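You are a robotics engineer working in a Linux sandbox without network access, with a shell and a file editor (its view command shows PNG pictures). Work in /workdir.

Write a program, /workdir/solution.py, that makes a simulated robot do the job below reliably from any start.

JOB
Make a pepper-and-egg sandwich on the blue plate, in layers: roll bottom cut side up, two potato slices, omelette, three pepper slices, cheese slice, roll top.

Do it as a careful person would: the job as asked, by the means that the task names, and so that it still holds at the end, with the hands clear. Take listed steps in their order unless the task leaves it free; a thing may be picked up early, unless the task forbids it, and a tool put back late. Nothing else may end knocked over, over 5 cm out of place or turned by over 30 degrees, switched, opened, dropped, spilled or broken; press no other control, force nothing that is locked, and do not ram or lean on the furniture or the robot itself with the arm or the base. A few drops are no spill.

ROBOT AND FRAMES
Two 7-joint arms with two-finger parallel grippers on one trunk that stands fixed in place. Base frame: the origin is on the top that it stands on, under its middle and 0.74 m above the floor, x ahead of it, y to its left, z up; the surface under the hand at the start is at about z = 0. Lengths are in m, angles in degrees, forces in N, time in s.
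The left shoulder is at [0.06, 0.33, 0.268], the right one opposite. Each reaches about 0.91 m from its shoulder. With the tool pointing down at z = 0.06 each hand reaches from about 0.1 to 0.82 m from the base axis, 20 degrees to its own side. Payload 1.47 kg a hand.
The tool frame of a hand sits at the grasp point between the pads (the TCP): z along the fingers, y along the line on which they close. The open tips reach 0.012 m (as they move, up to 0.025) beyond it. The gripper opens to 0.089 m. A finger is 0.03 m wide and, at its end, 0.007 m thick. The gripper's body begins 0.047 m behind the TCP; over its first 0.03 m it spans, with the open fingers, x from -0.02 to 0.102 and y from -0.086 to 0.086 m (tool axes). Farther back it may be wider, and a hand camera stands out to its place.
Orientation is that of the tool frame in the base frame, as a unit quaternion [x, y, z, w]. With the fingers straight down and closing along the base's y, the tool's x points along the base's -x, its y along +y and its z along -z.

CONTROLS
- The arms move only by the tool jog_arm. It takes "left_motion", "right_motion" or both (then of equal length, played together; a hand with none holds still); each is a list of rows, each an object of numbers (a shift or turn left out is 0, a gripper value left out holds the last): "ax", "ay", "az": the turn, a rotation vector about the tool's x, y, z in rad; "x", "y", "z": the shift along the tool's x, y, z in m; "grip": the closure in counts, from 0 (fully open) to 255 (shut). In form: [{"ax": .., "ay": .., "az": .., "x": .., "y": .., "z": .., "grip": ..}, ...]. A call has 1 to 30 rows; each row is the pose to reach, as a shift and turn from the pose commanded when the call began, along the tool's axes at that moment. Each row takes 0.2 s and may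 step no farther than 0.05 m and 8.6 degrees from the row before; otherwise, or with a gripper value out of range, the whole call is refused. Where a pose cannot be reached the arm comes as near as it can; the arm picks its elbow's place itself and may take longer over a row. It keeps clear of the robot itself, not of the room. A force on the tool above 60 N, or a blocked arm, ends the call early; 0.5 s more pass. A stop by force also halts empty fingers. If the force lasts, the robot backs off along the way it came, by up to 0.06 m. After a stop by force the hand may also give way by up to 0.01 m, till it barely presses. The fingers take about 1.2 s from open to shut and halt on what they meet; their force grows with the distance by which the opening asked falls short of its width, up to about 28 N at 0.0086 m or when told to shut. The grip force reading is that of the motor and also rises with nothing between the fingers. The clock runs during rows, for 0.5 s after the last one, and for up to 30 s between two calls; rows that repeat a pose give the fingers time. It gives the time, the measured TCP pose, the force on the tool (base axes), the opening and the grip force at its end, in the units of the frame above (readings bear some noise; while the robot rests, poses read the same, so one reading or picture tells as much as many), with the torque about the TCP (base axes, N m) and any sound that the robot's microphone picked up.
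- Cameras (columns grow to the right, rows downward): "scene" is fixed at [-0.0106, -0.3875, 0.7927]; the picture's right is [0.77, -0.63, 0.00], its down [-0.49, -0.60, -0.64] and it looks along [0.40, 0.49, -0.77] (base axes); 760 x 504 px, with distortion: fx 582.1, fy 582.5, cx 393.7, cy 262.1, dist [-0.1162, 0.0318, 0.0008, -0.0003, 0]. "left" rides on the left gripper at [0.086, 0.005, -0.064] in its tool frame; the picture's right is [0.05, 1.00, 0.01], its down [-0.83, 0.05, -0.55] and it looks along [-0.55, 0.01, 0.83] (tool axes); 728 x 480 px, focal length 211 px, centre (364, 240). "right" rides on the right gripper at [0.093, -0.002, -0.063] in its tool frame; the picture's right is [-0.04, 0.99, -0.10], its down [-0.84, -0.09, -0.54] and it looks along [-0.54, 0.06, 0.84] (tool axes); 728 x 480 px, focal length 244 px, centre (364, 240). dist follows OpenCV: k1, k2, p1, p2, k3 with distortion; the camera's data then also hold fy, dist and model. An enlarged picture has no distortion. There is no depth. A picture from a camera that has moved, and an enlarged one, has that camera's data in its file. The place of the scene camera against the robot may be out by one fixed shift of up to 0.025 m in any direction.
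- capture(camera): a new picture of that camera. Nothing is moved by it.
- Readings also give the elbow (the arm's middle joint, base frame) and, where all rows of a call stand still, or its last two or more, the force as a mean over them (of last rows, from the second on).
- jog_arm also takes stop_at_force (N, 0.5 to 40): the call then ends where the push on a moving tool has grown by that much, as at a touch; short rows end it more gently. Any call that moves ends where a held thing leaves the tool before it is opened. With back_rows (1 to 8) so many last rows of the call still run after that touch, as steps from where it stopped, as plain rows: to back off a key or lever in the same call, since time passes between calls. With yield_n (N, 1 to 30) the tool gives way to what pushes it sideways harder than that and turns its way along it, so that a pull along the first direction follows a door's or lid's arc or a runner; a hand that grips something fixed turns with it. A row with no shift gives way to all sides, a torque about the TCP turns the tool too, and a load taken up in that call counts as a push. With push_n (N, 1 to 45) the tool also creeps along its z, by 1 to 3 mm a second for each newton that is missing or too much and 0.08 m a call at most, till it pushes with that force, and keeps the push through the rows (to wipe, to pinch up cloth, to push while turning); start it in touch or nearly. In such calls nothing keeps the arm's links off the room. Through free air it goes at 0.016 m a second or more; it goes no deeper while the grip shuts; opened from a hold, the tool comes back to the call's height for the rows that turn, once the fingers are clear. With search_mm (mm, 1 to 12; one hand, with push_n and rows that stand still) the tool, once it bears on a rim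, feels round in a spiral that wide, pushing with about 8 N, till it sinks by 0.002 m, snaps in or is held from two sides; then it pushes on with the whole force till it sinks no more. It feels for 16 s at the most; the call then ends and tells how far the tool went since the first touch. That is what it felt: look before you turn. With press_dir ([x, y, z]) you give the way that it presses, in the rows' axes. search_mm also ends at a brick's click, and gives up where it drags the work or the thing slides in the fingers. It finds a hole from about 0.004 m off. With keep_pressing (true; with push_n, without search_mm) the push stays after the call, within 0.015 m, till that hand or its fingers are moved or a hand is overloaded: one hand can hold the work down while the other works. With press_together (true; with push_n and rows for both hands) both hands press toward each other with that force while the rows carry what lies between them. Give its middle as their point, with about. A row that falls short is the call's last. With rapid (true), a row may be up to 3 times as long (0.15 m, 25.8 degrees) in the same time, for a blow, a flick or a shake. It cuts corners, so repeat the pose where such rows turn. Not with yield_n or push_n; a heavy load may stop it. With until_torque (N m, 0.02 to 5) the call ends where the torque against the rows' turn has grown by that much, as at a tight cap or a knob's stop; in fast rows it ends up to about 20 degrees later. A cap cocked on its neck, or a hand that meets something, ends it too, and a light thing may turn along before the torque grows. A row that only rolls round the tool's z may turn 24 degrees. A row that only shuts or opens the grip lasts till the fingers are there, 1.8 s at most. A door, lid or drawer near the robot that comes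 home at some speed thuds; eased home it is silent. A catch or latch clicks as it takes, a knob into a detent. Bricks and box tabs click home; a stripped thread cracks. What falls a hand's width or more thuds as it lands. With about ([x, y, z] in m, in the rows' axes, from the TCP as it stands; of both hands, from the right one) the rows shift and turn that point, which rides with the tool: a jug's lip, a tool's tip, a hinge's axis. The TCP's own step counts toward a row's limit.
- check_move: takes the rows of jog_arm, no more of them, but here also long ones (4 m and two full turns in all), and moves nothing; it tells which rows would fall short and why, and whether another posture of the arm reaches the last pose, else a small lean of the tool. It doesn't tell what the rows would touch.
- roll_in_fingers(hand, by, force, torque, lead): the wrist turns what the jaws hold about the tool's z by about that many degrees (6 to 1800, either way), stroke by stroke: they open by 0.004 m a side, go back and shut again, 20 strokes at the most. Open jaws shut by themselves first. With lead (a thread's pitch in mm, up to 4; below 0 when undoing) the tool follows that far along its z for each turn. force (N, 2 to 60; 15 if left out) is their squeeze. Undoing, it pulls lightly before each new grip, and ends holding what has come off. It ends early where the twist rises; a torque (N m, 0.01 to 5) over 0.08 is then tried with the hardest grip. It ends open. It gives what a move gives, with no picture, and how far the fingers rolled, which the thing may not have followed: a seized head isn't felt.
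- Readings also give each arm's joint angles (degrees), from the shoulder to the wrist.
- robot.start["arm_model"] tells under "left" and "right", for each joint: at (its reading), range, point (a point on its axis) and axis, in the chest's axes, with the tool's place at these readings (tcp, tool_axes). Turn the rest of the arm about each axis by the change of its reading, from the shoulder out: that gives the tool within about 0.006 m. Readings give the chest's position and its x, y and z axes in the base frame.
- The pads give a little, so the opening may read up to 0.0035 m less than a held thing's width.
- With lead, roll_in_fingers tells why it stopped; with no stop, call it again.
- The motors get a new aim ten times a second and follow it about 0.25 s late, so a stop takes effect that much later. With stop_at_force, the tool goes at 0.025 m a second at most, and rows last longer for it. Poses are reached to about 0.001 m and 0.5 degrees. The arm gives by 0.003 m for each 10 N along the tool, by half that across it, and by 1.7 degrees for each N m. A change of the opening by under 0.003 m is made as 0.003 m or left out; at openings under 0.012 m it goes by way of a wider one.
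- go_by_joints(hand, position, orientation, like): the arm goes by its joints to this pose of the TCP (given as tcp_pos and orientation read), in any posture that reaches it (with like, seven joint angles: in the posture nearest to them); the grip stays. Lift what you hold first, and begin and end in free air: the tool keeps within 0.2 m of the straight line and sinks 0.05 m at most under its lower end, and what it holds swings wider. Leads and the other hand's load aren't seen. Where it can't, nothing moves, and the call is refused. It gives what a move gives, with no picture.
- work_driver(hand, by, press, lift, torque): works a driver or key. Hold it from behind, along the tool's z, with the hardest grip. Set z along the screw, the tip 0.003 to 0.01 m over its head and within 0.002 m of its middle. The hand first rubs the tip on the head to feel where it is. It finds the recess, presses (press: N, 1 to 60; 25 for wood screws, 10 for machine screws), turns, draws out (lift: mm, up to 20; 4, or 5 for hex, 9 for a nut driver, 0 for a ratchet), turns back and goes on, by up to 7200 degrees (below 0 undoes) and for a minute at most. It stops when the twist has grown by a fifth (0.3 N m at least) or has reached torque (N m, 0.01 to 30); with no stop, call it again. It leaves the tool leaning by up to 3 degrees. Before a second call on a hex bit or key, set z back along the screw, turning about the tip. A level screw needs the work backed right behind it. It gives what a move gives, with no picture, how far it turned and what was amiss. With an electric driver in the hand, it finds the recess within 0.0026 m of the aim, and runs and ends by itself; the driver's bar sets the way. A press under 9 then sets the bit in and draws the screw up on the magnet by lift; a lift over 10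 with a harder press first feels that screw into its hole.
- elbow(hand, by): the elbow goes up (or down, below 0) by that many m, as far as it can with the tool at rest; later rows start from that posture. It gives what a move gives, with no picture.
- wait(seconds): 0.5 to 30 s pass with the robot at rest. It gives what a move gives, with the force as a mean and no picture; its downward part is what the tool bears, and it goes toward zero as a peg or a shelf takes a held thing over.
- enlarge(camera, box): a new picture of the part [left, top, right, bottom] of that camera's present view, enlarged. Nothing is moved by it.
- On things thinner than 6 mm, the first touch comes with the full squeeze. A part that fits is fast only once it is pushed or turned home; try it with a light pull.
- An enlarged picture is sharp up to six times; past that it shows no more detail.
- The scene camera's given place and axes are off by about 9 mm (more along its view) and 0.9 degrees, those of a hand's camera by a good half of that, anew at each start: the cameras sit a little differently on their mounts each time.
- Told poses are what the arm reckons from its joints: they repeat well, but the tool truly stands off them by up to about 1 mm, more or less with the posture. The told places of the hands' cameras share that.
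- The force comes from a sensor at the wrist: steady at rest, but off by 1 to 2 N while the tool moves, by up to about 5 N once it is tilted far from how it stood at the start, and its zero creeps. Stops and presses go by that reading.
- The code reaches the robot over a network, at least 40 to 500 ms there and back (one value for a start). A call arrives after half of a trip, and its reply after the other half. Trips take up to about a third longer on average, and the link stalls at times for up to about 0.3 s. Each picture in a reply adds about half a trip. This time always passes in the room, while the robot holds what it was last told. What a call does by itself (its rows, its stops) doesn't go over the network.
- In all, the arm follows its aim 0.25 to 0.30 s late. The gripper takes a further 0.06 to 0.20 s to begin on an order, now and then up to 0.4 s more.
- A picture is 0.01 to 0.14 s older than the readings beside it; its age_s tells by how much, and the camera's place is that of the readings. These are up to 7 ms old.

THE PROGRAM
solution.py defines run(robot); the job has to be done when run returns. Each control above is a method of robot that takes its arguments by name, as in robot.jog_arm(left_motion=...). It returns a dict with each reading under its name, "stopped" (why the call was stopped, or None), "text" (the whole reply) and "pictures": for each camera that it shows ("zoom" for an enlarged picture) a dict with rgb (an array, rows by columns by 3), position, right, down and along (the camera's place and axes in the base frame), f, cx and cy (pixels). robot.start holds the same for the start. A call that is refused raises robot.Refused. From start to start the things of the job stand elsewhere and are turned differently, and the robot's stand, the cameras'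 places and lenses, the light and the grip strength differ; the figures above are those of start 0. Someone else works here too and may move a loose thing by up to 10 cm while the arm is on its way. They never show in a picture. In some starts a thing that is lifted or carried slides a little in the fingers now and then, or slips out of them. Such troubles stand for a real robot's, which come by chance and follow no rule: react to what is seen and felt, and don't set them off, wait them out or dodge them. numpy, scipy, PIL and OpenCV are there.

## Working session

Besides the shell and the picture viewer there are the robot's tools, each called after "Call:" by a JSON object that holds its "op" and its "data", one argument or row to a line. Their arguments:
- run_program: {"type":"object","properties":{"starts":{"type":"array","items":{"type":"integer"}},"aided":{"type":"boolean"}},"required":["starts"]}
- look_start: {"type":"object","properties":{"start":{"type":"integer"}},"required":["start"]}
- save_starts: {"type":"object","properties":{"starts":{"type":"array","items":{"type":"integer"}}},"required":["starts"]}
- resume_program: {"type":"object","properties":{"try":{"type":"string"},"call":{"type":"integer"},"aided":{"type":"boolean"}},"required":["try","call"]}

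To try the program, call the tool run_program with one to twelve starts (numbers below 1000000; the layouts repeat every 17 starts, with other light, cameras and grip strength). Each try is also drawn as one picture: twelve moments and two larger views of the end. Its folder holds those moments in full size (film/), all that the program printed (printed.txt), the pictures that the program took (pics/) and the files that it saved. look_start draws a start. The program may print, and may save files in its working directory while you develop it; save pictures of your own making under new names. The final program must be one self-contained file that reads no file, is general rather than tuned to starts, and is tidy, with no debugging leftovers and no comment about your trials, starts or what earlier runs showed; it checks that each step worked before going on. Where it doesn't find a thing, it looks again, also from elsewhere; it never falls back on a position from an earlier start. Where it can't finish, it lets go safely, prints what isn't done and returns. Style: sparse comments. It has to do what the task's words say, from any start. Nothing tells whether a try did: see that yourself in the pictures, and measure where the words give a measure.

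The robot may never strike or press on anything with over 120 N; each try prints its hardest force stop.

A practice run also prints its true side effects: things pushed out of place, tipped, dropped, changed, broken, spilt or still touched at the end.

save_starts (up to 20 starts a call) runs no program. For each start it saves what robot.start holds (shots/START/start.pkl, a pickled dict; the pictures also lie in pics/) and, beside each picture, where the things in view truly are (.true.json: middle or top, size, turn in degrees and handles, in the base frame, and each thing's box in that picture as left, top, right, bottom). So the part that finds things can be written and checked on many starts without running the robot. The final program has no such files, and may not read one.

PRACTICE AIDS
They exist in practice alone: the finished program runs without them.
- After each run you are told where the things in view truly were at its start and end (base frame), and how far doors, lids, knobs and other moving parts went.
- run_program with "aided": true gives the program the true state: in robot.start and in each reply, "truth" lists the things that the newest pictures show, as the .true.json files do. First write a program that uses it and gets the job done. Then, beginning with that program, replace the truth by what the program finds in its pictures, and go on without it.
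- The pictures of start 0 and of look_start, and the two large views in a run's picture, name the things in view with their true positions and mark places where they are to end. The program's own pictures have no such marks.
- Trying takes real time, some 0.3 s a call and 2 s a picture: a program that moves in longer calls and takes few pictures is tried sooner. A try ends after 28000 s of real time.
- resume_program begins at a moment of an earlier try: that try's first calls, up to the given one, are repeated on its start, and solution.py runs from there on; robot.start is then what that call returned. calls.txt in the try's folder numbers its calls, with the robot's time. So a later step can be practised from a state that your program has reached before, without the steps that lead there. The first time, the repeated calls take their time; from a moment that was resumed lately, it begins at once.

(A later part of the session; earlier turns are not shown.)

View /workdir/dev/h.png

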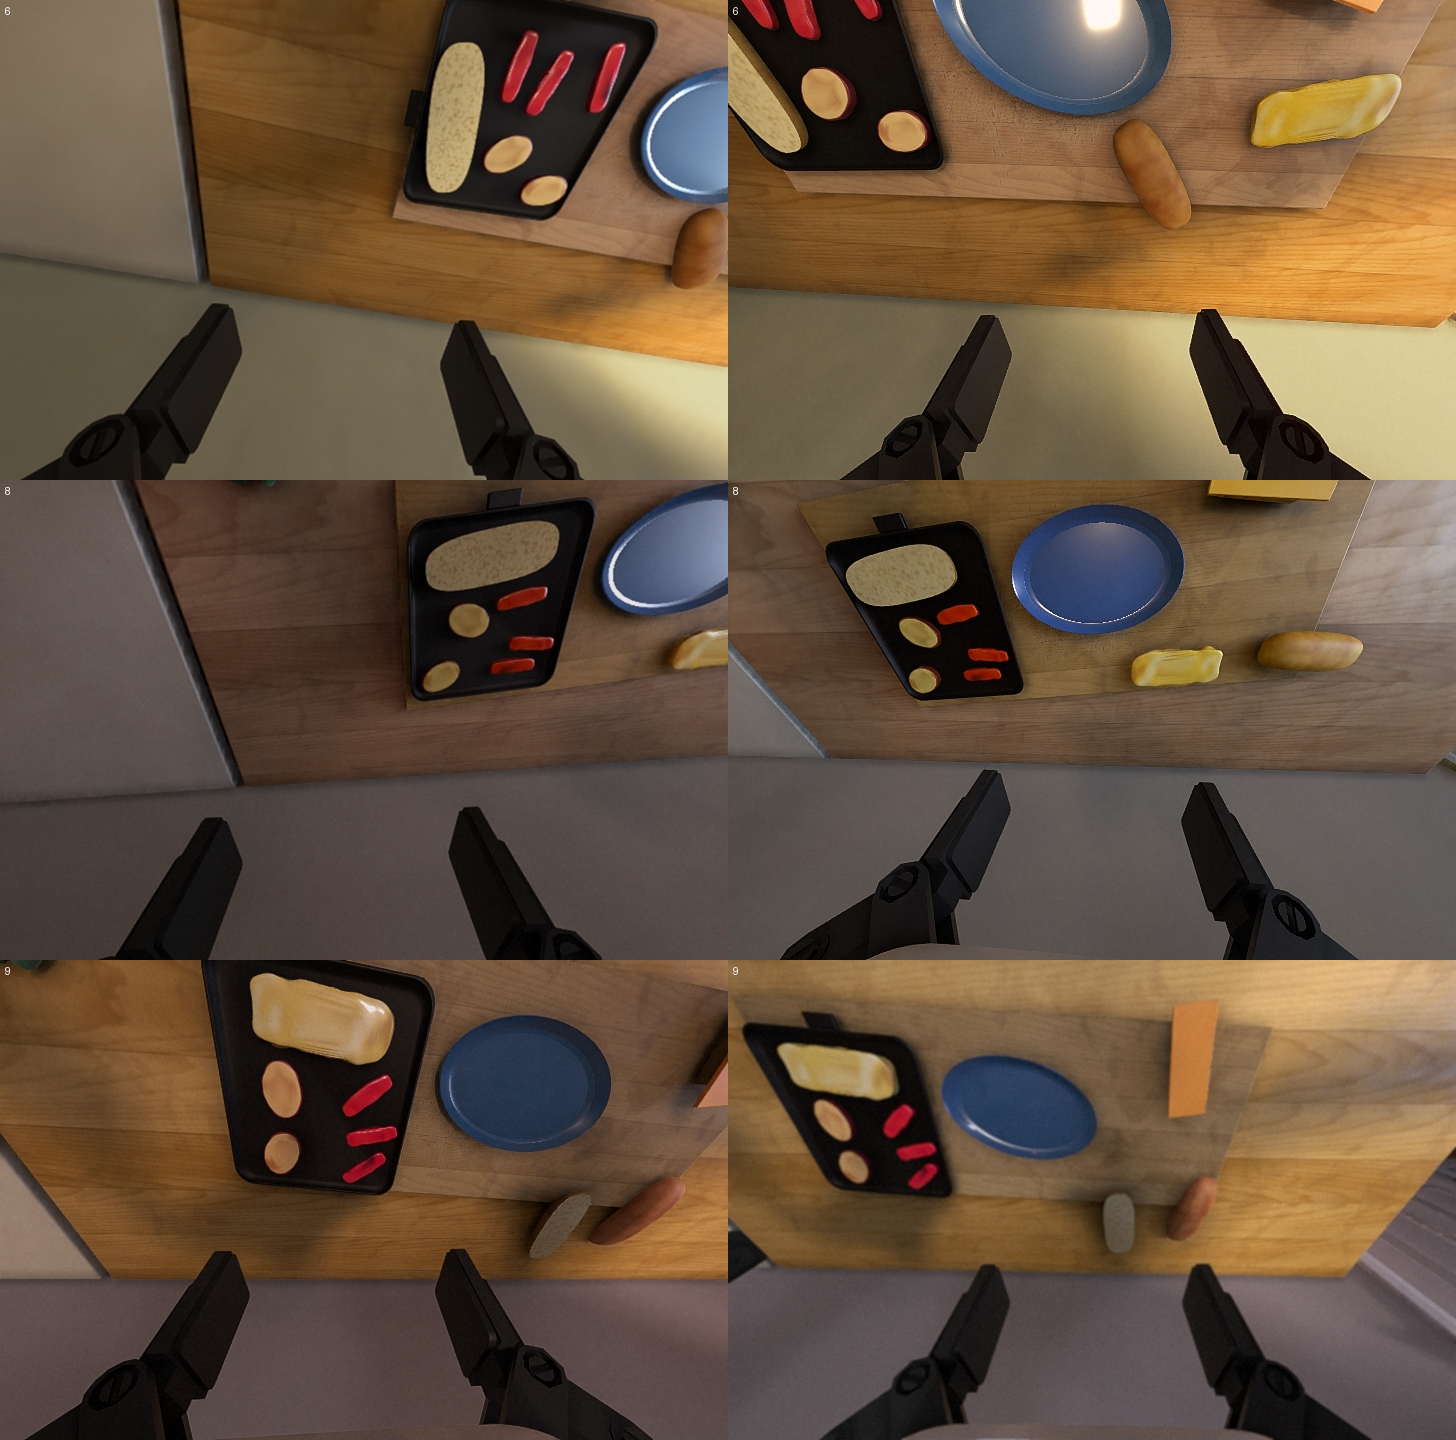

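```bash
cd /workdir && cat > dev/base.py <<'E'
import numpy as np, pickle
from scipy.spatial.transform import Rotation as Rot

DOWN = Rot.from_quat([0, 1, 0, 0])
def ori(yaw, pitch=0.0):
    return Rot.from_euler('z', yaw, degrees=True) * DOWN * Rot.from_euler('y', pitch, degrees=True)

class Arm:
    def __init__(s, robot, side):
        s.r, s.side = robot, side
        s.sign = 1 if side == 'left' else -1
        s.last = robot.start
        s.yaw = 0.0
        x = s.rot.apply([-1,0,0]); y = np.degrees(np.arctan2(x[1],x[0]))*s.sign
        s.yaw = s.sign*((y+60)%360-60)
        s.pitch = 0.0
    def get(s, k): return s.last[f'{s.side}_{k}']
    @property
    def pos(s): return np.array(s.get('tcp_pos'))
    @property
    def rot(s): return Rot.from_quat(s.get('orientation'))
    def row(s, p, R, grip=None):
        d = s.rot.inv().apply(np.array(p) - s.pos); a = (s.rot.inv() * R).as_rotvec()
        r = dict(zip(('x','y','z','ax','ay','az'), map(float, [*d, *a])))
        if grip is not None: r['grip'] = grip
        return r
    def jog(s, rows, **kw):
        s.last = s.r.jog_arm(**{f'{s.side}_motion': rows}, **kw)
        if s.last['stopped']: print('  stopped:', s.last['stopped'])
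        return s.last
    def move(s, p, yaw=None, pitch=0.0, grip=None, step=0.04, **kw):
        yaw = s.yaw if yaw is None else yaw
        p0, y0, t0 = s.pos, s.yaw, s.pitch; p = np.array(p, float)
        n = int(max(1, np.ceil(np.linalg.norm(p - p0) / step), np.ceil(np.hypot(yaw - y0, pitch - t0) / 7.5)))
        for k in range(0, n, 30):
            s.jog([s.row(p0 + (p - p0) * i / n, ori(y0 + (yaw - y0) * i / n, t0+(pitch-t0)*i/n), grip) for i in range(k + 1, min(n, k + 30) + 1)], **kw)
        s.yaw, s.pitch = yaw, pitch
        return s.last
    def grip(s, g, n=1):
        return s.jog([{'grip': g}] * n)
    def pick_yaw(s, a):
        return s.sign * ((s.sign * a + 10) % 180 - 10)
    def say(s, tag=''):
        print(tag, 't', s.last['time'], 'p', s.get('tcp_pos'), 'F', s.get('force'), 'w', s.get('gripper_width'), 'gf', s.get('gripper_force'))
def things(rep):
    t = rep['truth']
    return t['things'] if isinstance(t, dict) else t
E
cat dev/base.py > solution.py; cat >> solution.py <<'E'
def run(robot):
    print(type(robot.start['truth']), str(robot.start['truth'])[:300])
    T = things(robot.start)
    L, R = Arm(robot,'left'), Arm(robot,'right')
    for g in list(range(0,256,20))+[255,200,100,98,96,94,92,90,88,90,92,94,96,98,100,0]:
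        L.grip(g,2); L.say(f'empty {g}')
    print(L.last['text'], L.last.keys(), L.last['pictures'].keys())
    L.move([0.40,0.22,0.07])
    for g in (0,40,80,120,160,200,255):
        L.grip(g)
        L.move([0.40,0.22,0.01], stop_at_force=2, step=0.002); L.say(f'touch {g}')
        print(L.last['text'][-300:] if g==0 else '')
        L.move([0.40,0.22,0.05])
    for name in ('roll bottom','cheese slice','roll top','omelette','potato slice','roasted pepper slice'):
        t=[t for t in T if t['name']==name][-1]
        A = L if t['centre'][1]>-0.05 else R
        c=np.array(t['centre']); w=t['size'][1]
        g0=int((0.0887-w-0.018)/0.0887*255)
        A.move([c[0],c[1],0.15],A.pick_yaw(t['yaw']),grip=g0)
        z=t['foot_top_z'][0]+0.027
        if name=='cheese slice': z-=0.006
        if name=='roll top': z+=0.011
        A.move([c[0],c[1],z],step=0.02); A.say(name); print(A.get('joint angles'))
        for g in range(g0,255,9):
            A.grip(g,3); A.say(f'  g {g}')
            if A.get('gripper_force')>6: break
        A.move([c[0],c[1],z+0.03],step=0.01); A.say('lifted')
        r=robot.capture(camera=A.side); print([x for x in things(r) if x['name']==name])
        A.move([c[0],c[1],z],step=0.01)
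        A.grip(g0,3)
        A.move([c[0],c[1],0.15])
E
```

```text
(no output)
```

Call:
{"op": "run_program", "data": {
  "starts": [0],
  "aided": true
}}

```text
start 0: the program ran to its end; ended at 214 s after 162 calls; force stops 0; side effects: none; picture: runs/003_start0/film.png
truly, at the start (base frame, m): roll bottom middle [0.545, 0.188, 0.009], turned 91.0 degrees; potato slice middle [0.345, -0.279, 0.021], turned -19.0 degrees; potato slice middle [0.44, -0.273, 0.021], turned -7.0 degrees; omelette middle [0.261, -0.18, 0.023], turned 91.0 degrees; roasted pepper slice middle [0.33, -0.156, 0.02], turned -48.0 degrees; roasted pepper slice middle [0.376, -0.144, 0.02], turned 125.0 degrees; roasted pepper slice middle [0.446, -0.178, 0.02], turned -83.0 degrees; cheese slice middle [0.245, 0.243, 0.038], turned 107.0 degrees; roll top middle [0.169, 0.214, 0.019], turned 90.0 degrees; blue oval plate middle [0.312, 0.048, 0.02], turned -74.0 degrees; beech cutting board middle [0.34, 0.001, 0.006], turned -89.0 degrees; black griddle middle [0.339, -0.207, 0.018], turned 87.0 degrees; cheddar block middle [0.242, 0.247, 0.024], turned 97.0 degrees
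truly, at the end (base frame, m): roll bottom middle [0.544, 0.188, 0.009], turned 91.0 degrees; potato slice middle [0.345, -0.279, 0.021], turned -19.0 degrees; potato slice middle [0.44, -0.273, 0.021], turned -7.0 degrees; omelette middle [0.261, -0.181, 0.023], turned 91.0 degrees; roasted pepper slice middle [0.33, -0.156, 0.02], turned -48.0 degrees; roasted pepper slice middle [0.376, -0.144, 0.02], turned 125.0 degrees; roasted pepper slice middle [0.446, -0.177, 0.02], turned -83.0 degrees; cheese slice middle [0.246, 0.243, 0.038], turned 107.0 degrees; roll top middle [0.169, 0.214, 0.019], turned 90.0 degrees; blue oval plate middle [0.312, 0.048, 0.02], turned -74.0 degrees; cheddar block middle [0.243, 0.246, 0.024], turned 97.0 degrees; black griddle middle [0.339, -0.207, 0.017], turned 87.0 degrees; beech cutting board middle [0.34, 0.001, 0.006], turned -89.0 degrees
otato slice t 177.8 p [0.4397, -0.2726, 0.0418] F [0.0, 1.1, 0.3] w 0.0632 gf 0.2
[57.3, 7.9, -47.2, 146.6, 12.2, 28.5, -173.6]
  g 73 t 179.0 p [0.4396, -0.2724, 0.0421] F [0.0, 0.9, 0.4] w 0.0632 gf 0.0
  g 82 t 180.2 p [0.4396, -0.2724, 0.0421] F [0.1, 0.9, 0.3] w 0.0605 gf 0.1
  g 91 t 181.3 p [0.4396, -0.2724, 0.042] F [0.0, 1.0, 0.2] w 0.0573 gf 0.1
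  g 100 t 182.5 p [0.4396, -0.2724, 0.042] F [0.2, 1.0, 0.3] w 0.0542 gf 0.1
  g 109 t 183.7 p [0.4396, -0.2724, 0.042] F [0.1, 1.0, 0.2] w 0.0512 gf 0.0
  g 118 t 184.8 p [0.4396, -0.2724, 0.0419] F [0.1, 0.9, 0.3] w 0.0471 gf 0.1
  g 127 t 186.0 p [0.4397, -0.2724, 0.0419] F [0.1, 1.0, 0.3] w 0.045 gf 0.5
  g 136 t 187.4 p [0.4397, -0.2724, 0.0421] F [0.1, 1.0, 0.9] w 0.0437 gf 5.0
  g 145 t 188.8 p [0.4397, -0.2724, 0.0423] F [-0.1, 0.8, 1.1] w 0.0428 gf 13.7
lifted t 189.9 p [0.4402, -0.274, 0.072] F [0.0, 0.2, -0.2] w 0.0428 gf 13.7
[{'name': 'potato slice', 'centre': [0.345, -0.279, 0.021], 'size': [0.063, 0.045, 0.011], 'yaw': -19.0, 'tilt': 0, 'foot_top_z': [0.015, 0.026]}, {'name': 'potato slice', 'centre': [0.44, -0.273, 0.05], 'size': [0.063, 0.045, 0.011], 'yaw': -8.0, 'tilt': 0, 'foot_top_z': [0.045, 0.056]}]
roasted pepper slice t 199.3 p [0.4455, -0.1781, 0.0418] F [-0.2, 0.4, -0.1] w 0.0372 gf 0.1
[57.9, 12.2, -35.2, 140.1, 13.7, 30.8, -85.4]
  g 148 t 200.5 p [0.4456, -0.1784, 0.0424] F [-0.2, 0.5, 0.0] w 0.0372 gf 0.0
  g 157 t 201.7 p [0.4456, -0.1784, 0.0423] F [-0.2, 0.5, 0.0] w 0.0341 gf 0.0
  g 166 t 202.8 p [0.4455, -0.1784, 0.0423] F [-0.2, 0.5, 0.0] w 0.0313 gf 0.0
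  g 175 t 204.0 p [0.4455, -0.1784, 0.0422] F [-0.2, 0.4, 0.0] w 0.0279 gf 0.1
  g 184 t 205.2 p [0.4455, -0.1784, 0.0422] F [-0.2, 0.5, 0.0] w 0.0239 gf 0.0
  g 193 t 206.4 p [0.4455, -0.1784, 0.0421] F [-0.1, 0.5, 0.0] w 0.0211 gf 0.1
  g 202 t 207.5 p [0.4455, -0.1784, 0.0421] F [-0.2, 0.4, 0.0] w 0.0189 gf 1.7
  g 211 t 208.9 p [0.4455, -0.1784, 0.0421] F [-0.1, 0.5, 0.2] w 0.0183 gf 8.1
lifted t 210.1 p [0.4463, -0.1787, 0.0727] F [-0.4, 0.9, 0.1] w 0.0183 gf 8.0
[{'name': 'roasted pepper slice', 'centre': [0.33, -0.156, 0.02], 'size': [0.064, 0.019, 0.009], 'yaw': -48.0, 'tilt': 0, 'foot_top_z': [0.015, 0.024]}, {'name': 'roasted pepper slice', 'centre': [0.376, -0.144, 0.02], 'size': [0.064, 0.019, 0.009], 'yaw': 125.0, 'tilt': 0, 'foot_top_z': [0.015, 0.024]}, {'name': 'roasted pepper slice', 'centre': [0.446, -0.179, 0.05], 'size': [0.064, 0.019, 0.009], 'yaw': -83.0, 'tilt': 0, 'foot_top_z': [0.046, 0.055]}]
```

```bash
cd /workdir && ls runs/003_start0 runs/003_start0/pics; cut -c1-260 runs/003_start0/printed.txt | head -150; head -5 runs/003_start0/calls.txt
```

```text
runs/003_start0:
calls.txt
film
film.png
pics
printed.txt
solution.py

runs/003_start0/pics:
000_left.json
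000_left.png
000_right.json
000_right.png
000_scene.json
000_scene.png
080_left.json
080_left.png
098_left.json
098_left.png
136_left.json
136_left.png
154_right.json
154_right.png
172_right.json
172_right.png
189_right.json
189_right.png
<class 'list'> [{'name': 'roll bottom', 'centre': [0.545, 0.188, 0.009], 'size': [0.16, 0.058, 0.017], 'yaw': 91.0, 'tilt': 0, 'foot_top_z': [0.0, 0.017]}, {'name': 'potato slice', 'centre': [0.345, -0.279, 0.021], 'size': [0.063, 0.045, 0.011], 'yaw': -19.0, 
empty 0 t 1.0 p [0.3744, 0.1153, 0.3022] F [0.0, 0.1, 0.1] w 0.0887 gf 0.1
empty 20 t 2.2 p [0.3743, 0.1153, 0.3021] F [-0.2, -0.1, 0.2] w 0.0822 gf 0.1
empty 40 t 3.4 p [0.3743, 0.1153, 0.3021] F [0.2, -0.3, 0.0] w 0.0747 gf 0.0
empty 60 t 4.6 p [0.3743, 0.1153, 0.302] F [0.0, 0.1, 0.2] w 0.0679 gf 0.0
empty 80 t 5.9 p [0.3743, 0.1153, 0.302] F [0.1, 0.0, 0.1] w 0.0608 gf 0.0
empty 100 t 7.1 p [0.3743, 0.1153, 0.3019] F [-0.1, 0.0, 0.3] w 0.0539 gf 0.0
empty 120 t 8.5 p [0.3743, 0.1153, 0.3019] F [0.1, 0.0, -0.1] w 0.0468 gf 0.0
empty 140 t 9.7 p [0.3743, 0.1153, 0.3018] F [0.0, -0.1, 0.0] w 0.04 gf 0.0
empty 160 t 10.8 p [0.3743, 0.1153, 0.3018] F [0.1, -0.1, 0.2] w 0.0329 gf 0.1
empty 180 t 12.0 p [0.3744, 0.1153, 0.3017] F [0.1, 0.1, -0.2] w 0.026 gf 0.0
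empty 200 t 13.2 p [0.3744, 0.1153, 0.3027] F [0.2, -0.2, -0.1] w 0.0189 gf 0.0
empty 220 t 14.4 p [0.3744, 0.1153, 0.3026] F [-0.1, 0.3, -0.1] w 0.0121 gf 0.0
empty 240 t 15.8 p [0.3744, 0.1153, 0.3026] F [0.4, 0.0, 0.2] w 0.0059 gf 0.1
empty 255 t 16.9 p [0.3744, 0.1153, 0.3025] F [0.4, -0.2, -0.1] w 0.0 gf 22.2
empty 200 t 18.3 p [0.3744, 0.1153, 0.3025] F [0.2, 0.1, 0.2] w 0.0189 gf 0.0
empty 100 t 19.9 p [0.3744, 0.1153, 0.3024] F [0.1, -0.3, 0.0] w 0.0539 gf 0.0
empty 98 t 20.8 p [0.3744, 0.1153, 0.3024] F [0.3, -0.2, 0.1] w 0.0539 gf 0.1
empty 96 t 21.8 p [0.3744, 0.1153, 0.3024] F [0.3, 0.0, 0.2] w 0.0539 gf 0.2
empty 94 t 22.8 p [0.3744, 0.1153, 0.3023] F [0.2, -0.2, -0.1] w 0.0567 gf 0.0
empty 92 t 23.8 p [0.3744, 0.1153, 0.3024] F [0.1, -0.1, -0.3] w 0.0567 gf 0.1
empty 90 t 24.7 p [0.3744, 0.1153, 0.3024] F [0.1, 0.0, -0.1] w 0.0567 gf 0.1
empty 88 t 25.7 p [0.3744, 0.1153, 0.3024] F [0.0, 0.2, 0.1] w 0.0567 gf 0.1
empty 90 t 26.7 p [0.3744, 0.1153, 0.3024] F [0.1, -0.1, -0.1] w 0.0567 gf 0.0
empty 92 t 27.6 p [0.3744, 0.1153, 0.3024] F [0.3, -0.1, 0.1] w 0.0567 gf 0.1
empty 94 t 28.6 p [0.3744, 0.1153, 0.3024] F [0.1, 0.1, 0.0] w 0.0567 gf 0.0
empty 96 t 29.6 p [0.3744, 0.1153, 0.3024] F [0.0, -0.4, 0.0] w 0.0567 gf 0.0
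empty 98 t 30.6 p [0.3744, 0.1153, 0.3023] F [0.3, 0.2, 0.2] w 0.0539 gf 0.1
empty 100 t 31.5 p [0.3744, 0.1153, 0.3023] F [0.2, 0.0, 0.1] w 0.0539 gf 0.1
empty 0 t 33.1 p [0.3744, 0.1153, 0.3023] F [0.2, -0.1, -0.1] w 0.0887 gf 0.1
time: 33.1
left_tcp_pos: [0.3744, 0.1153, 0.3023]
left_orientation: [-0.001, 1.0, 0.0, 0.0]
left_force: [0.2, -0.1, -0.1]
left_mean force: [0.2, -0.03, 0.01]
left_torque: [-0.01, 0.02, 0.0]
left_gripper_width: 0.0887
left_gripper_force: 0.1
left_joint angles: [49.8, -19.7, -13.2, 123.9, -4.5, 75.3, -141.4]
left_elbow: [0.0372, 0.3759, 0.5611]
right_tcp_pos: [0.3911, -0.248, 0.3332]
right_orientation: [0.0, 1.0, 0.0, 0.0]
right_force: [0.0, 0.2, -0.1]
right_mean force: [-0.04, 0.16, -0.07]
right_torque: [-0.03, 0.0, 0.0]
right_gripper_width: 0.0887
right_gripper_force: 0.0
right_joint angles: [63.6, -35.5, -36.0, 124.2, -20.0, 86.0, -145.6]
right_elbow: [0.027, -0.465, 0.531]
left joints allow a turn about the tool's z of: [40.0, -330.0]
chest position: [0.0002, 0.0, 0.268]
chest axes: [[1.0, 0.0, 0.0], [0.0, 1.0, 0.0], [0.0, 0.0, 1.0]] dict_keys(['stopped', 'text', 'time', 'left_tcp_pos', 'left_orientation', 'left_force', 'left_mean force', 'left_torque', 'left_gripper_width', 'left_gripper_force', 'left_joint angles', 'left_elb
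  stopped: stopped in row 25 (left hand): the force on the tool changed by as much as was asked; the commanded pose now lies on the row's line, as far along as the tool got
touch 0 t 42.9 p [0.3999, 0.2202, 0.0237] F [0.1, -0.1, 0.2] w 0.0887 gf 0.1
about the tool's z of: [10.0, -360.0]
chest position: [0.0002, 0.0, 0.268]
chest axes: [[1.0, 0.0, 0.0], [0.0, 1.0, 0.0], [0.0, 0.0, 1.0]]
stopped in row 25 (left hand): the force on the tool changed by as much as was asked; the commanded pose now lies on the row's line, as far along as the tool got
  stopped: stopped in row 13 (left hand): the force on the tool changed by as much as was asked; the commanded pose now lies on the row's line, as far along as the tool got
touch 40 t 48.1 p [0.4001, 0.2204, 0.0288] F [0.4, -0.3, 0.5] w 0.0747 gf 0.2

  stopped: stopped in row 11 (left hand): the force on the tool changed by as much as was asked; the commanded pose now lies on the row's line, as far along as the tool got
touch 80 t 52.7 p [0.4003, 0.2195, 0.0323] F [0.0, 0.1, 0.9] w 0.0608 gf 0.0

  stopped: stopped in row 10 (left hand): the force on the tool changed by as much as was asked; the commanded pose now lies on the row's line, as far along as the tool got
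touch 120 t 57.2 p [0.4, 0.2192, 0.0349] F [0.0, 0.1, 0.3] w 0.0468 gf 0.1

  stopped: stopped in row 9 (left hand): the force on the tool changed by as much as was asked; the commanded pose now lies on the row's line, as far along as the tool got
touch 160 t 61.6 p [0.4001, 0.2204, 0.0363] F [0.4, 0.2, 0.4] w 0.0329 gf 0.1

  stopped: stopped in row 9 (left hand): the force on the tool changed by as much as was asked; the commanded pose now lies on the row's line, as far along as the tool got
touch 200 t 65.8 p [0.3999, 0.2193, 0.0368] F [0.4, -0.3, 0.4] w 0.0189 gf 0.0

  stopped: stopped in row 9 (left hand): the force on the tool changed by as much as was asked; the commanded pose now lies on the row's line, as far along as the tool got
touch 255 t 70.4 p [0.3999, 0.2202, 0.0358] F [0.3, -0.1, 0.6] w 0.0 gf 22.4

roll bottom t 76.5 p [0.5451, 0.1881, 0.0274] F [0.6, 0.0, 0.2] w 0.076 gf 0.0
[38.4, 27.0, -22.4, 119.9, 17.3, 36.3, -84.9]
  g 36 t 77.7 p [0.5453, 0.1879, 0.0274] F [0.3, 0.1, -0.2] w 0.076 gf 0.1
  g 45 t 78.8 p [0.5453, 0.1879, 0.0273] F [0.0, -0.1, 0.0] w 0.0732 gf 0.1
  g 54 t 80.0 p [0.5452, 0.1879, 0.0273] F [0.2, -0.2, -0.3] w 0.0701 gf 0.1
  g 63 t 81.2 p [0.5452, 0.1879, 0.0272] F [0.4, -0.1, 0.0] w 0.0673 gf 0.1
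  g 72 t 82.3 p [0.5452, 0.1879, 0.0272] F [0.1, -0.2, -0.1] w 0.0639 gf 0.0
  g 81 t 83.5 p [0.5452, 0.1879, 0.0271] F [0.3, 0.1, 0.0] w 0.0611 gf 0.0
  g 90 t 84.7 p [0.5452, 0.1879, 0.0272] F [0.4, 0.0, 0.1] w 0.0573 gf 0.3
  g 99 t 86.2 p [0.5452, 0.1879, 0.0276] F [-0.2, 0.0, 1.2] w 0.0552 gf 2.2
  g 108 t 87.6 p [0.5451, 0.1879, 0.028] F [-0.5, 0.0, 1.6] w 0.0527 gf 3.8
  g 117 t 89.0 p [0.5453, 0.1879, 0.0284] F [-1.0, 0.1, 3.4] w 0.0508 gf 7.3
lifted t 90.2 p [0.545, 0.1884, 0.0555] F [0.3, -0.1, -0.5] w 0.0508 gf 8.8
[{'name': 'roll bottom', 'centre': [0.545, 0.189, 0.036], 'size': [0.16, 0.058, 0.017], 'yaw': 91.0, 'tilt': 0, 'foot_top_z': [0.027, 0.044]}]
cheese slice t 98.7 p [0.244, 0.243, 0.0576] F [0.3, 0.0, -0.2] w 0.0688 gf 0.1
[34.9, -39.1, -15.9, 180.8, -16.2, 38.5, -38.0]
  g 59 t 99.8 p [0.2442, 0.2429, 0.0579] F [0.2, -0.1, 0.3] w 0.0688 gf 0.1
  g 68 t 101.0 p [0.2443, 0.243, 0.0579] F [0.2, 0.0, -0.1] w 0.0648 gf 0.0
  g 77 t 102.2 p [0.2442, 0.243, 0.0578] F [0.1, 0.1, -0.1] w 0.062 gf 0.1
  g 86 t 103.3 p [0.2442, 0.243, 0.0578] F [-0.1, -0.1, 0.1] w 0.0589 gf 0.0
  g 95 t 104.5 p [0.2442, 0.243, 0.0578] F [-0.1, 0.1, -0.2] w 0.0561 gf 0.0
  g 104 t 105.7 p [0.2442, 0.2431, 0.0577] F [-0.1, 0.0, -0.2] w 0.0527 gf 0.0
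  g 113 t 106.8 p [0.2442, 0.243, 0.0577] F [0.1, -0.2, 0.3] w 0.0505 gf 0.5
  g 122 t 108.2 p [0.2442, 0.2431, 0.0579] F [0.3, -0.2, 0.6] w 0.0499 gf 8.5
lifted t 109.4 p [0.2444, 0.2425, 0.0871] F [0.3, -0.3, -0.6] w 0.0499 gf 9.2
[{'name': 'cheese slice', 'centre': [0.245, 0.243, 0.067], 'size': [0.125, 0.05, 0.005], 'yaw': 108.0, 'tilt': 1, 'foot_top_z': [0.064, 0.07]}]
roll top t 116.5 p [0.1694, 0.2129, 0.0665] F [0.1, -0.1, -0.3] w 0.0763 gf 0.0
[93.4, -115.6, -77.8, 181.2, -76.7, 115.4, 4.6]
  g 36 t 117.6 p [0.1699, 0.2134, 0.0663] F [0.1, 0.2, -0.2] w 0.0763 gf 0.0
  g 45 t 118.8 p [0.1699, 0.2134, 0.0663] F [-0.1, -0.3, -0.2] w 0.0732 gf 0.2
  g 54 t 120.0 p [0.1699, 0.2134, 0.0662] F [0.1, 0.1, 0.0] w 0.0704 gf 0.1
  g 63 t 121.1 p [0.1699, 0.2134, 0.0662] F [0.1, -0.2, -0.2] w 0.0673 gf 0.0
  g 72 t 122.3 p [0.1699, 0.2134, 0.0661] F [0.0, -0.2, -0.1] w 0.0645 gf 0.0
  g 81 t 123.5 p [0.1699, 0.2134, 0.0661] F [-0.3, -0.1, -0.2] w 0.0605 gf 0.1
  g 90 t 124.7 p [0.1699, 0.2134, 0.0661] F [-0.2, -0.1, -0.3] w 0.0573 gf 0.0
  g 99 t 125.8 p [0.1699, 0.2134, 0.066] F [0.2, -0.1, -0.4] w 0.0542 gf 0.0
  g 108 t 127.0 p [0.1699, 0.2134, 0.066] F [-0.1, 0.1, 0.0] w 0.0512 gf 0.0
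  g 117 t 128.2 p [0.1699, 0.2134, 0.066] F [0.0, 0.1, 0.0] w 0.0484 gf 0.0
  g 126 t 129.3 p [0.1701, 0.2134, 0.0661] F [0.1, 0.1, -0.2] w 0.0453 gf 0.1
  g 135 t 130.5 p [0.1701, 0.2134, 0.0661] F [0.1, 0.0, 0.0] w 0.0425 gf 0.1
  g 144 t 131.7 p [0.1701, 0.2134, 0.066] F [0.3, -0.1, -0.2] w 0.0384 gf 0.1
  g 153 t 132.9 p [0.1701, 0.2134, 0.066] F [-0.1, 0.1, -0.2] w 0.0353 gf 0.1
  g 162 t 134.0 p [0.1701, 0.2133, 0.0669] F [0.4, 0.2, 0.0] w 0.0325 gf 0.1
  g 171 t 135.2 p [0.1701, 0.2133, 0.0668] F [0.0, -0.1, 0.1] w 0.0291 gf 0.1
  g 180 t 136.4 p [0.17, 0.2134, 0.0668] F [0.1, 0.2, -0.1] w 0.0264 gf 0.0
  g 189 t 137.5 p [0.17, 0.2133, 0.0668] F [-0.1, 0.1, 0.1] w 0.0232 gf 0.0
  g 198 t 138.7 p [0.17, 0.2134, 0.0667] F [0.1, 0.0, 0.0] w 0.0205 gf 0.2
  g 207 t 140.4 p [0.17, 0.2133, 0.0667] F [-0.2, 0.0, 0.3] w 0.0164 gf 0.1
  g 216 t 141.6 p [0.17, 0.2133, 0.0667] F [0.0, 0.0, -0.1] w 0.0133 gf 0.1
  g 225 t 142.7 p [0.17, 0.2133, 0.0666] F [0.1, 0.0, -0.1] w 0.0105 gf 0.0
  g 234 t 144.4 p [0.17, 0.2133, 0.0665] F [-0.1, -0.1, -0.1] w 0.0068 gf 0.0
  g 243 t 146.1 p [0.17, 0.2133, 0.0665] F [-0.1, -0.3, -0.2] w 0.0037 gf 0.1
  g 252 t 147.3 p [0.1701, 0.2133, 0.0664] F [0.2, 0.1, 0.0] w 0.0 gf 22.9
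lifted t 148.2 p [0.1699, 0.2134, 0.0684] F [-0.1, 0.1, 0.0] w 0.0 gf 22.9
[{'name': 'roll top', 'centre': [0.169, 0.214, 0.019], 'size': [0.16, 0.058, 0.027], 'yaw': 90.0, 'tilt': 12, 'foot_top_z': [0.0, 0.038]}]
omelette t 157.2 p [0.261, -0.1787, 0.0427] F [0.2, 0.3, 0.2] w 0.076 gf 0.2
[43.5, -19.1, -8.6, 172.7, -5.5, 26.3, -50.7]
  g 36 t 158.3 p [0.2606, -0.1791, 0.0425] F [0.0, 0.3, 0.1] w 0.076 gf 0.1
  g 45 t 159.5 p [0.2606, -0.1791, 0.0425] F [0.0, 0.3, 0.0] w 0.0728 gf 0.1
  g 54 t 160.7 p [0.2606, -0.1791, 0.0424] F [0.0, 0.3, 0.1] w 0.0701 gf 0.1
  g 63 t 161.8 p [0.2606, -0.1791, 0.0424] F [0.1, 0.4, -0.1] w 0.0667 gf 0.2
  g 72 t 163.0 p [0.2606, -0.1791, 0.0424] F [0.0, 0.2, -0.1] w 0.0639 gf 0.1
  g 81 t 164.2 p [0.2606, -0.1791, 0.0423] F [0.0, 0.3, 0.0] w 0.0608 gf 0.1
  g 90 t 165.4 p [0.2606, -0.1791, 0.0423] F [0.0, 0.3, -0.1] w 0.058 gf 0.1
  g 99 t 166.7 p [0.2607, -0.179, 0.0426] F [0.2, 0.7, 0.9] w 0.0561 gf 4.0
  g 108 t 168.1 p [0.2607, -0.1791, 0.0428] F [-0.4, -0.1, 1.0] w 0.0549 gf 10.2
lifted t 169.3 p [0.2602, -0.1799, 0.0718] F [0.3, 0.3, -1.0] w 0.0567 gf 0.5
[{'name': 'omelette', 'centre': [0.26, -0.181, 0.052], 'size': [0.142, 0.058, 0.015], 'yaw': 91.0, 'tilt': 1, 'foot_top_z': [0.044, 0.06]}]
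potato slice t 177.8 p [0.4397, -0.2726, 0.0418] F [0.0, 1.1, 0.3] w 0.0632 gf 0.2
[57.3, 7.9, -47.2, 146.6, 12.2, 28.5, -173.6]
  g 73 t 179.0 p [0.4396, -0.2724, 0.0421] F [0.0, 0.9, 0.4] w 0.0632 gf 0.0
  g 82 t 180.2 p [0.4396, -0.2724, 0.0421] F [0.1, 0.9, 0.3] w 0.0605 gf 0.1
  g 91 t 181.3 p [0.4396, -0.2724, 0.042] F [0.0, 1.0, 0.2] w 0.0573 gf 0.1
  g 100 t 182.5 p [0.4396, -0.2724, 0.042] F [0.2, 1.0, 0.3] w 0.0542 gf 0.1
1 1.0 s jog_arm
2 2.2 s jog_arm
3 3.4 s jog_arm
4 4.6 s jog_arm
5 5.9 s jog_arm
```

View /workdir/runs/003_start0/film.png

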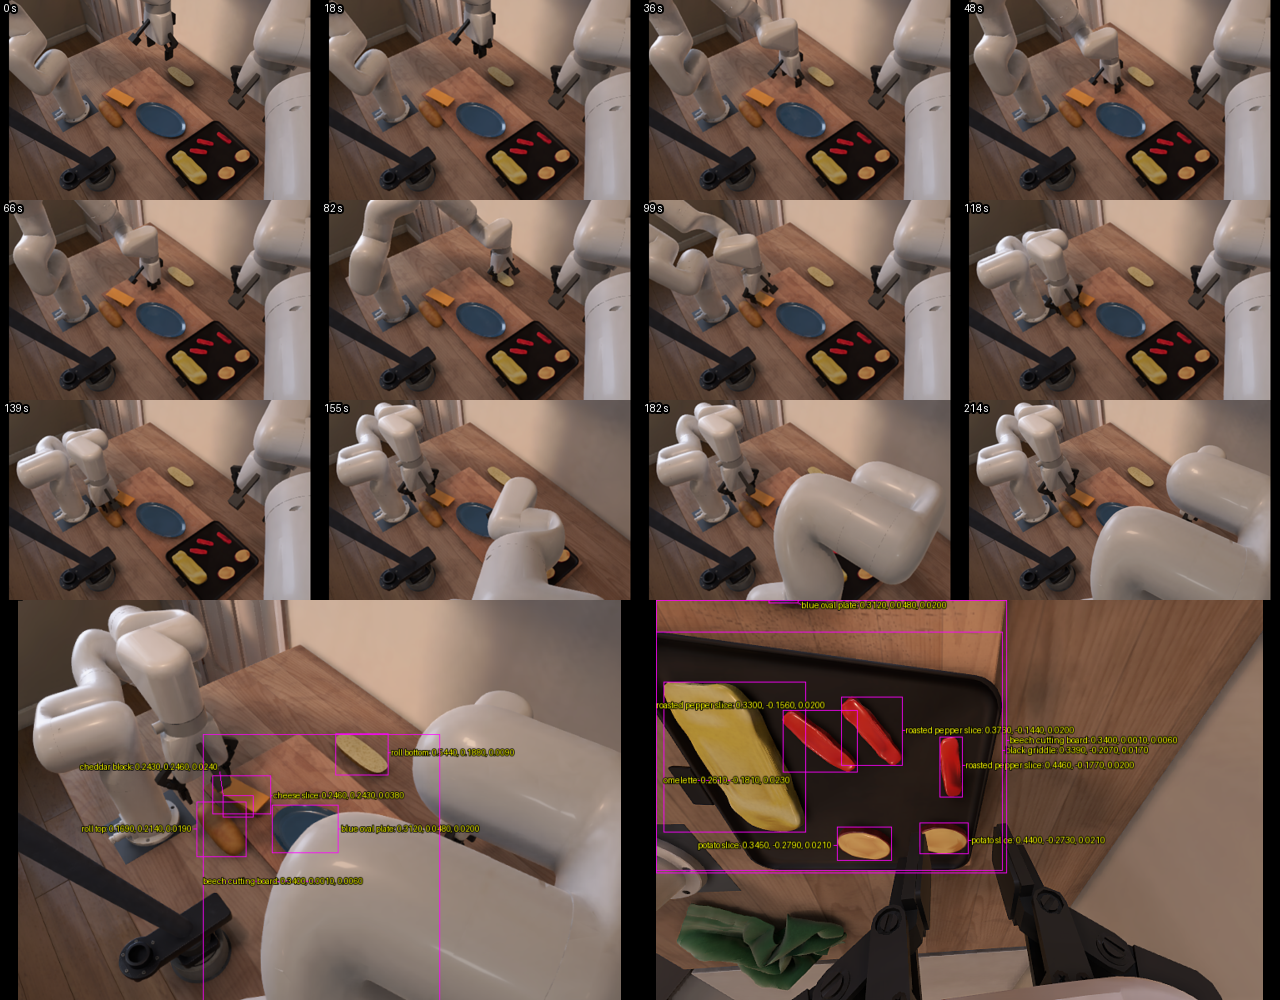

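```bash
cd /workdir && python3 - <<'E'
import pickle,numpy as np,cv2
from scipy.spatial.transform import Rotation as Rot
np.set_printoptions(precision=3,suppress=True)
def ray(p,u,v):
    K=np.array([[p['f'],0,p['cx']],[0,p.get('fy',p['f']),p['cy']],[0,0,1]])
    x,y=cv2.undistortPoints(np.array([[[u,v]]],float),K,p.get('dist',np.zeros(5)))[0,0]
    return x*p['right']+y*p['down']+p['along']
def at(p,u,v,z):
    r=ray(p,u,v); return p['position']+r*(z-p['position'][2])/r[2]
S={s:pickle.load(open(f'shots/{s}/start.pkl','rb')) for s in range(20)}
for s in range(20):
    o=[]
    for c in('left','right'):
        p=S[s]['pictures'][c]; R=Rot.from_quat(S[s][c+'_orientation']).inv()
        o+=[R.apply(p['position']-S[s][c+'_tcp_pos']),R.apply(p['along']),p['f'],p['cx'],p.get('dist'),p['rgb'].shape[:2]]
    print(s,*o)
p=S[9]['pictures']['scene']; print(p['position'])
a,b=at(p,135,473,-0.002),at(p,318,108,-0.002); print('wall9',a,b)
n=np.cross(b-a,[0,0,1]); 
for uv in((5,108),(78,182),(60,132)):
    r=ray(p,*uv); w=p['position']+r*((a-p['position'])@n)/(r@n); print('on wall',w)
r=ray(p,5,108); w=p['position']+r*((a-p['position'])@n)/(r@n)
print(at(p,190,127,w[2]),at(p,305,0,w[2]))
for s,uvs,z in((2,((175,490),(200,155)),0),(7,((0,470),(245,105)),-.007),(12,((635,500),(603,100)),-.007),(16,((745,495),(550,120)),-.006),(4,((95,495),(200,105)),-.01),(17,((715,500),(575,125)),0)):
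    print(s,[at(S[s]['pictures']['scene'],*uv,z) for uv in uvs])
E
```

```text
0 [ 0.087  0.005 -0.064] [-0.553  0.013  0.833] 211.4 364.0 None (480, 728) [ 0.093 -0.003 -0.064] [-0.543  0.064  0.837] 243.8 364.0 None (480, 728)
1 [ 0.091 -0.005 -0.06 ] [-0.571 -0.031  0.821] 214.5 364.0 None (480, 728) [ 0.093 -0.    -0.062] [-0.587  0.062  0.807] 224.9 364.0 None (480, 728)
2 [ 0.089 -0.001 -0.063] [-0.559 -0.062  0.827] 263.9 364.0 None (480, 728) [ 0.086  0.005 -0.063] [-0.554  0.031  0.832] 223.4 364.0 None (480, 728)
3 [ 0.093  0.001 -0.061] [-0.514 -0.007  0.858] 267.7 364.0 None (480, 728) [ 0.088  0.003 -0.063] [-0.48   0.019  0.877] 220.0 364.0 None (480, 728)
4 [ 0.085  0.003 -0.061] [-0.568  0.052  0.822] 244.3 364.0 None (480, 728) [ 0.09   0.001 -0.06 ] [-0.576  0.057  0.815] 241.6 364.0 None (480, 728)
5 [ 0.096  0.001 -0.064] [-0.451  0.005  0.893] 256.1 364.0 None (480, 728) [ 0.088  0.003 -0.057] [-0.58  -0.054  0.813] 216.3 364.0 None (480, 728)
6 [ 0.089  0.004 -0.059] [-0.499 -0.056  0.865] 233.0 364.0 None (480, 728) [ 0.092  0.003 -0.065] [-0.501  0.049  0.864] 249.9 364.0 None (480, 728)
7 [ 0.089 -0.004 -0.064] [-0.585 -0.007  0.811] 259.0 364.0 None (480, 728) [ 0.09  -0.005 -0.06 ] [-0.542 -0.059  0.838] 228.1 364.0 None (480, 728)
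8 [ 0.091 -0.001 -0.06 ] [-0.534 -0.048  0.844] 215.7 364.0 None (480, 728) [ 0.092  0.004 -0.059] [-0.491  0.042  0.87 ] 251.4 364.0 None (480, 728)
9 [ 0.095  0.006 -0.063] [-0.534 -0.026  0.845] 237.6 364.0 None (480, 728) [ 0.085 -0.003 -0.061] [-0.545  0.058  0.837] 233.4 364.0 None (480, 728)
10 [ 0.095 -0.004 -0.061] [-0.508  0.034  0.861] 241.7 364.0 None (480, 728) [ 0.088  0.005 -0.065] [-0.534 -0.     0.846] 241.2 364.0 None (480, 728)
11 [ 0.088  0.003 -0.062] [-0.454 -0.054  0.889] 227.2 364.0 None (480, 728) [ 0.095  0.002 -0.065] [-0.564  0.058  0.824] 249.6 364.0 None (480, 728)
12 [ 0.091 -0.005 -0.058] [-0.533  0.017  0.846] 242.6 364.0 None (480, 728) [ 0.089 -0.001 -0.062] [-0.496 -0.015  0.868] 234.8 364.0 None (480, 728)
13 [ 0.089  0.002 -0.062] [-0.506 -0.027  0.862] 256.0 364.0 None (480, 728) [ 0.082 -0.004 -0.06 ] [-0.568  0.021  0.823] 244.0 364.0 None (480, 728)
14 [ 0.094  0.001 -0.06 ] [-0.534  0.059  0.844] 259.2 364.0 None (480, 728) [ 0.088 -0.002 -0.063] [-0.554  0.022  0.832] 220.2 364.0 None (480, 728)
15 [ 0.086 -0.001 -0.062] [-0.53   0.042  0.847] 254.1 364.0 None (480, 728) [ 0.088 -0.004 -0.064] [-0.502  0.007  0.865] 265.3 364.0 None (480, 728)
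16 [ 0.086  0.004 -0.06 ] [-0.583 -0.068  0.81 ] 246.5 364.0 None (480, 728) [ 0.093  0.001 -0.064] [-0.453 -0.035  0.891] 227.3 364.0 None (480, 728)
17 [ 0.089  0.003 -0.059] [-0.457  0.032  0.889] 253.2 364.0 None (480, 728) [ 0.094 -0.002 -0.064] [-0.567 -0.042  0.823] 234.7 364.0 None (480, 728)
18 [ 0.086  0.007 -0.059] [-0.546  0.065  0.835] 253.9 364.0 None (480, 728) [ 0.095 -0.006 -0.064] [-0.469 -0.028  0.882] 266.1 364.0 None (480, 728)
19 [ 0.096 -0.004 -0.064] [-0.525  0.005  0.851] 247.6 364.0 None (480, 728) [ 0.089 -0.003 -0.062] [-0.48   0.011  0.877] 251.9 364.0 None (480, 728)
[0.223 1.209 1.136]
wall9 [ 0.749  0.663 -0.002] [ 0.704 -0.729 -0.002]
on wall [0.748 0.621 0.757]
on wall [0.746 0.541 0.592]
on wall [0.746 0.543 0.676]
[0.514 0.627 0.757] [0.476 0.244 0.757]
2 [array([0.679, 0.302, 0.   ]), array([ 0.655, -0.757,  0.   ])]
7 [array([ 0.723,  0.392, -0.007]), array([ 0.757, -0.619, -0.007])]
12 [array([ 0.711, -0.455, -0.007]), array([ 0.691,  0.708, -0.007])]
16 [array([ 0.763, -0.365, -0.006]), array([ 0.694,  0.629, -0.006])]
4 [array([ 0.777,  0.377, -0.01 ]), array([ 0.654, -0.857, -0.01 ])]
17 [array([ 0.73, -0.33,  0.  ]), array([0.745, 0.709, 0.   ])]
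```

```bash
cd /workdir && cat dev/base.py > solution.py; cat >> solution.py <<'E'
import cv2
OPEN=0.0887
def counts(w): return float(np.clip((OPEN-w)/OPEN*255,0,255))
def tip(w): return -0.0297+np.sqrt(0.055**2-((w-0.018)/2)**2)
LOG=[]; TR={}
def snap(A,tag):
    r=A.r.capture(camera=A.side); p=dict(r['pictures'][A.side]); 
    p['rgb']=cv2.imencode('.png',p['rgb'])[1]
    LOG.append(dict(tag=tag,side=A.side,pic=p,pos=A.pos,quat=A.rot.as_quat(),w=A.get('gripper_width'),truth=things(r),keys={k:v for k,v in r.items() if k not in('pictures','truth')}))
    return things(r)
def near(T,name,c):
    T=[t for t in T if t['name']==name]
    return min(T,key=lambda t:np.linalg.norm(np.array(t['centre'])-c)) if T else None
def st(t): return t and (t['centre'],t['yaw'],t['tilt'])
def park(A): 
    A.move([*A.pos[:2],0.22]); A.move([0.36,0.45*A.sign,0.22],A.sign*60)
def choose(A,c,yaw):
    az=np.degrees(np.arctan2(c[1]-0.33*A.sign,c[0]-0.06))
    lo=A.sign*az+15
    return A.sign*((A.sign*yaw-lo)%180+lo)
def squeeze(A,w,k):
    cmd=w+0.001; A.grip(counts(cmd),3)
    for i in range(10):
        f=A.get('gripper_force'); print(f'   cmd {cmd*1000:.1f} w {A.get("gripper_width")} f {f} F {A.get("force")}')
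        if f>3.2: return True
        step=(4.7-f)/k/1000
        rows=[{'grip':counts(cmd+0.0032)}]*2 if step<0.0031 else []
        cmd-=step
        A.jog(rows+[{'grip':counts(cmd)}]*3)
def run(robot):
  try: go(robot)
  finally: pickle.dump(LOG,open('log.pkl','wb'))
def go(robot):
    T = list(things(robot.start))
    L, R = Arm(robot,'left'), Arm(robot,'right')
    def add(U):
        for u in U:
            if 'size' in u and not any(t['name']==u['name'] and np.linalg.norm(np.subtract(t['centre'],u['centre']))<.003 for t in T): T.append(u)
    for A,B in((R,L),(L,R)):
        park(B); s=A.sign
        for p,yaw,pitch in (([.38,.16*s,.30],0,25),([.36,0.04*s,.25],90*s,0),([.36,.27*s,.22],240*s,0)):
            A.move(p,yaw,pitch); A.say('survey'); print(A.get('joint angles')); add(snap(A,'survey'))
    print(LOG[-1]['keys'])
    plate=near(T,'blue oval plate',0); P=np.array(plate['centre']); py=plate['yaw']; top=plate['foot_top_z'][0]+0.004
    used=[]; cur=L
    for name,off,turn,k in (('roll bottom',0,0,1.2),('potato slice',.034,0,3),('potato slice',-.034,0,3),('omelette',0,0,2.4),('roasted pepper slice',0,90,3),('roasted pepper slice',.04,90,3),('roasted pepper slice',-.04,90,3),('cheese slice',0,0,3.2),('roll top',0,0,1.2)):
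        t=[t for t in T if t['name']==name and t not in used][0]; used.append(t)
        c=np.array(t['centre']); w=t['size'][1]; h=t['size'][2]
        def margin(A):
            r=np.hypot(c[0]-.06,c[1]-.33*A.sign); return min(r-.2,.71-r)
        A=max((L,R),key=margin)
        if name[:3] in('pot','roa'): A=R
        if A is not cur: park(cur); cur=A
        print('=====',name,A.side,st(t))
        wo=min(OPEN,w+(0.012 if w<.047 else .018))
        yaw=choose(A,c,t['yaw'])
        A.move([c[0],c[1],0.17],yaw,grip=0); t=near(snap(A,'high '+name),name,c) or t; print('high',st(t)); c=np.array(t['centre']); yaw=choose(A,c,t['yaw'])
        A.move([c[0],c[1],c[2]+0.07],yaw); t=near(snap(A,'low '+name),name,c) or t; print('low',st(t)); c=np.array(t['centre']); yaw=choose(A,c,t['yaw'])
        A.move([c[0],c[1],c[2]+0.05],yaw,grip=counts(wo)); print(A.get('joint angles'))
        if name=='cheese slice':
            A.move([c[0],c[1],c[2]-h/2-.0005+tip(w)],step=0.01)
        else:
            A.move([c[0],c[1],c[2]-h/2-.006+tip(wo)],step=0.003,stop_at_force=2); A.say('touch')
            A.move([c[0],c[1],A.pos[2]+tip(w-.004)-tip(wo)+.001])
        squeeze(A,w,k); A.say('gripped')
        t=near(snap(A,'gripped '+name),name,A.pos); print(st(t))
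        z=max(top,0.045)+0.045
        A.move([c[0],c[1],z],step=0.015); A.say('lifted')
        t=near(snap(A,'lifted '+name),name,A.pos); print(st(t))
        q=P[:2]+off*np.array([np.cos(np.radians(py)),np.sin(np.radians(py))])
        A.move([*q,z],choose(A,q,py+turn),step=0.03); A.say('carried')
        U=snap(A,'carried '+name); t=near(U,name,A.pos); print(st(t), st(near(U,'blue oval plate',0)))
        A.move([*q,top+tip(w)+.012],step=0.01); A.say('lowered')
        A.move([*q,top+tip(w)-.01],step=0.002,stop_at_force=1.0); A.say('placed'); print('tips at',A.pos[2]-tip(w),'top',top)
        A.grip(counts(w+.009),3); A.say('open')
        A.move([*q,top+.09],step=0.012); A.grip(0)
        U=snap(A,'placed '+name)
        print([(u['name'][:9],st(u)) for u in U if np.linalg.norm(np.subtract(u['centre'],P)[:2])<.1])
        if sum(u['name']==name for u in used)=={'potato slice':2,'roasted pepper slice':3}.get(name,1): top+=h
    park(cur)
E
```

```text
(no output)
```

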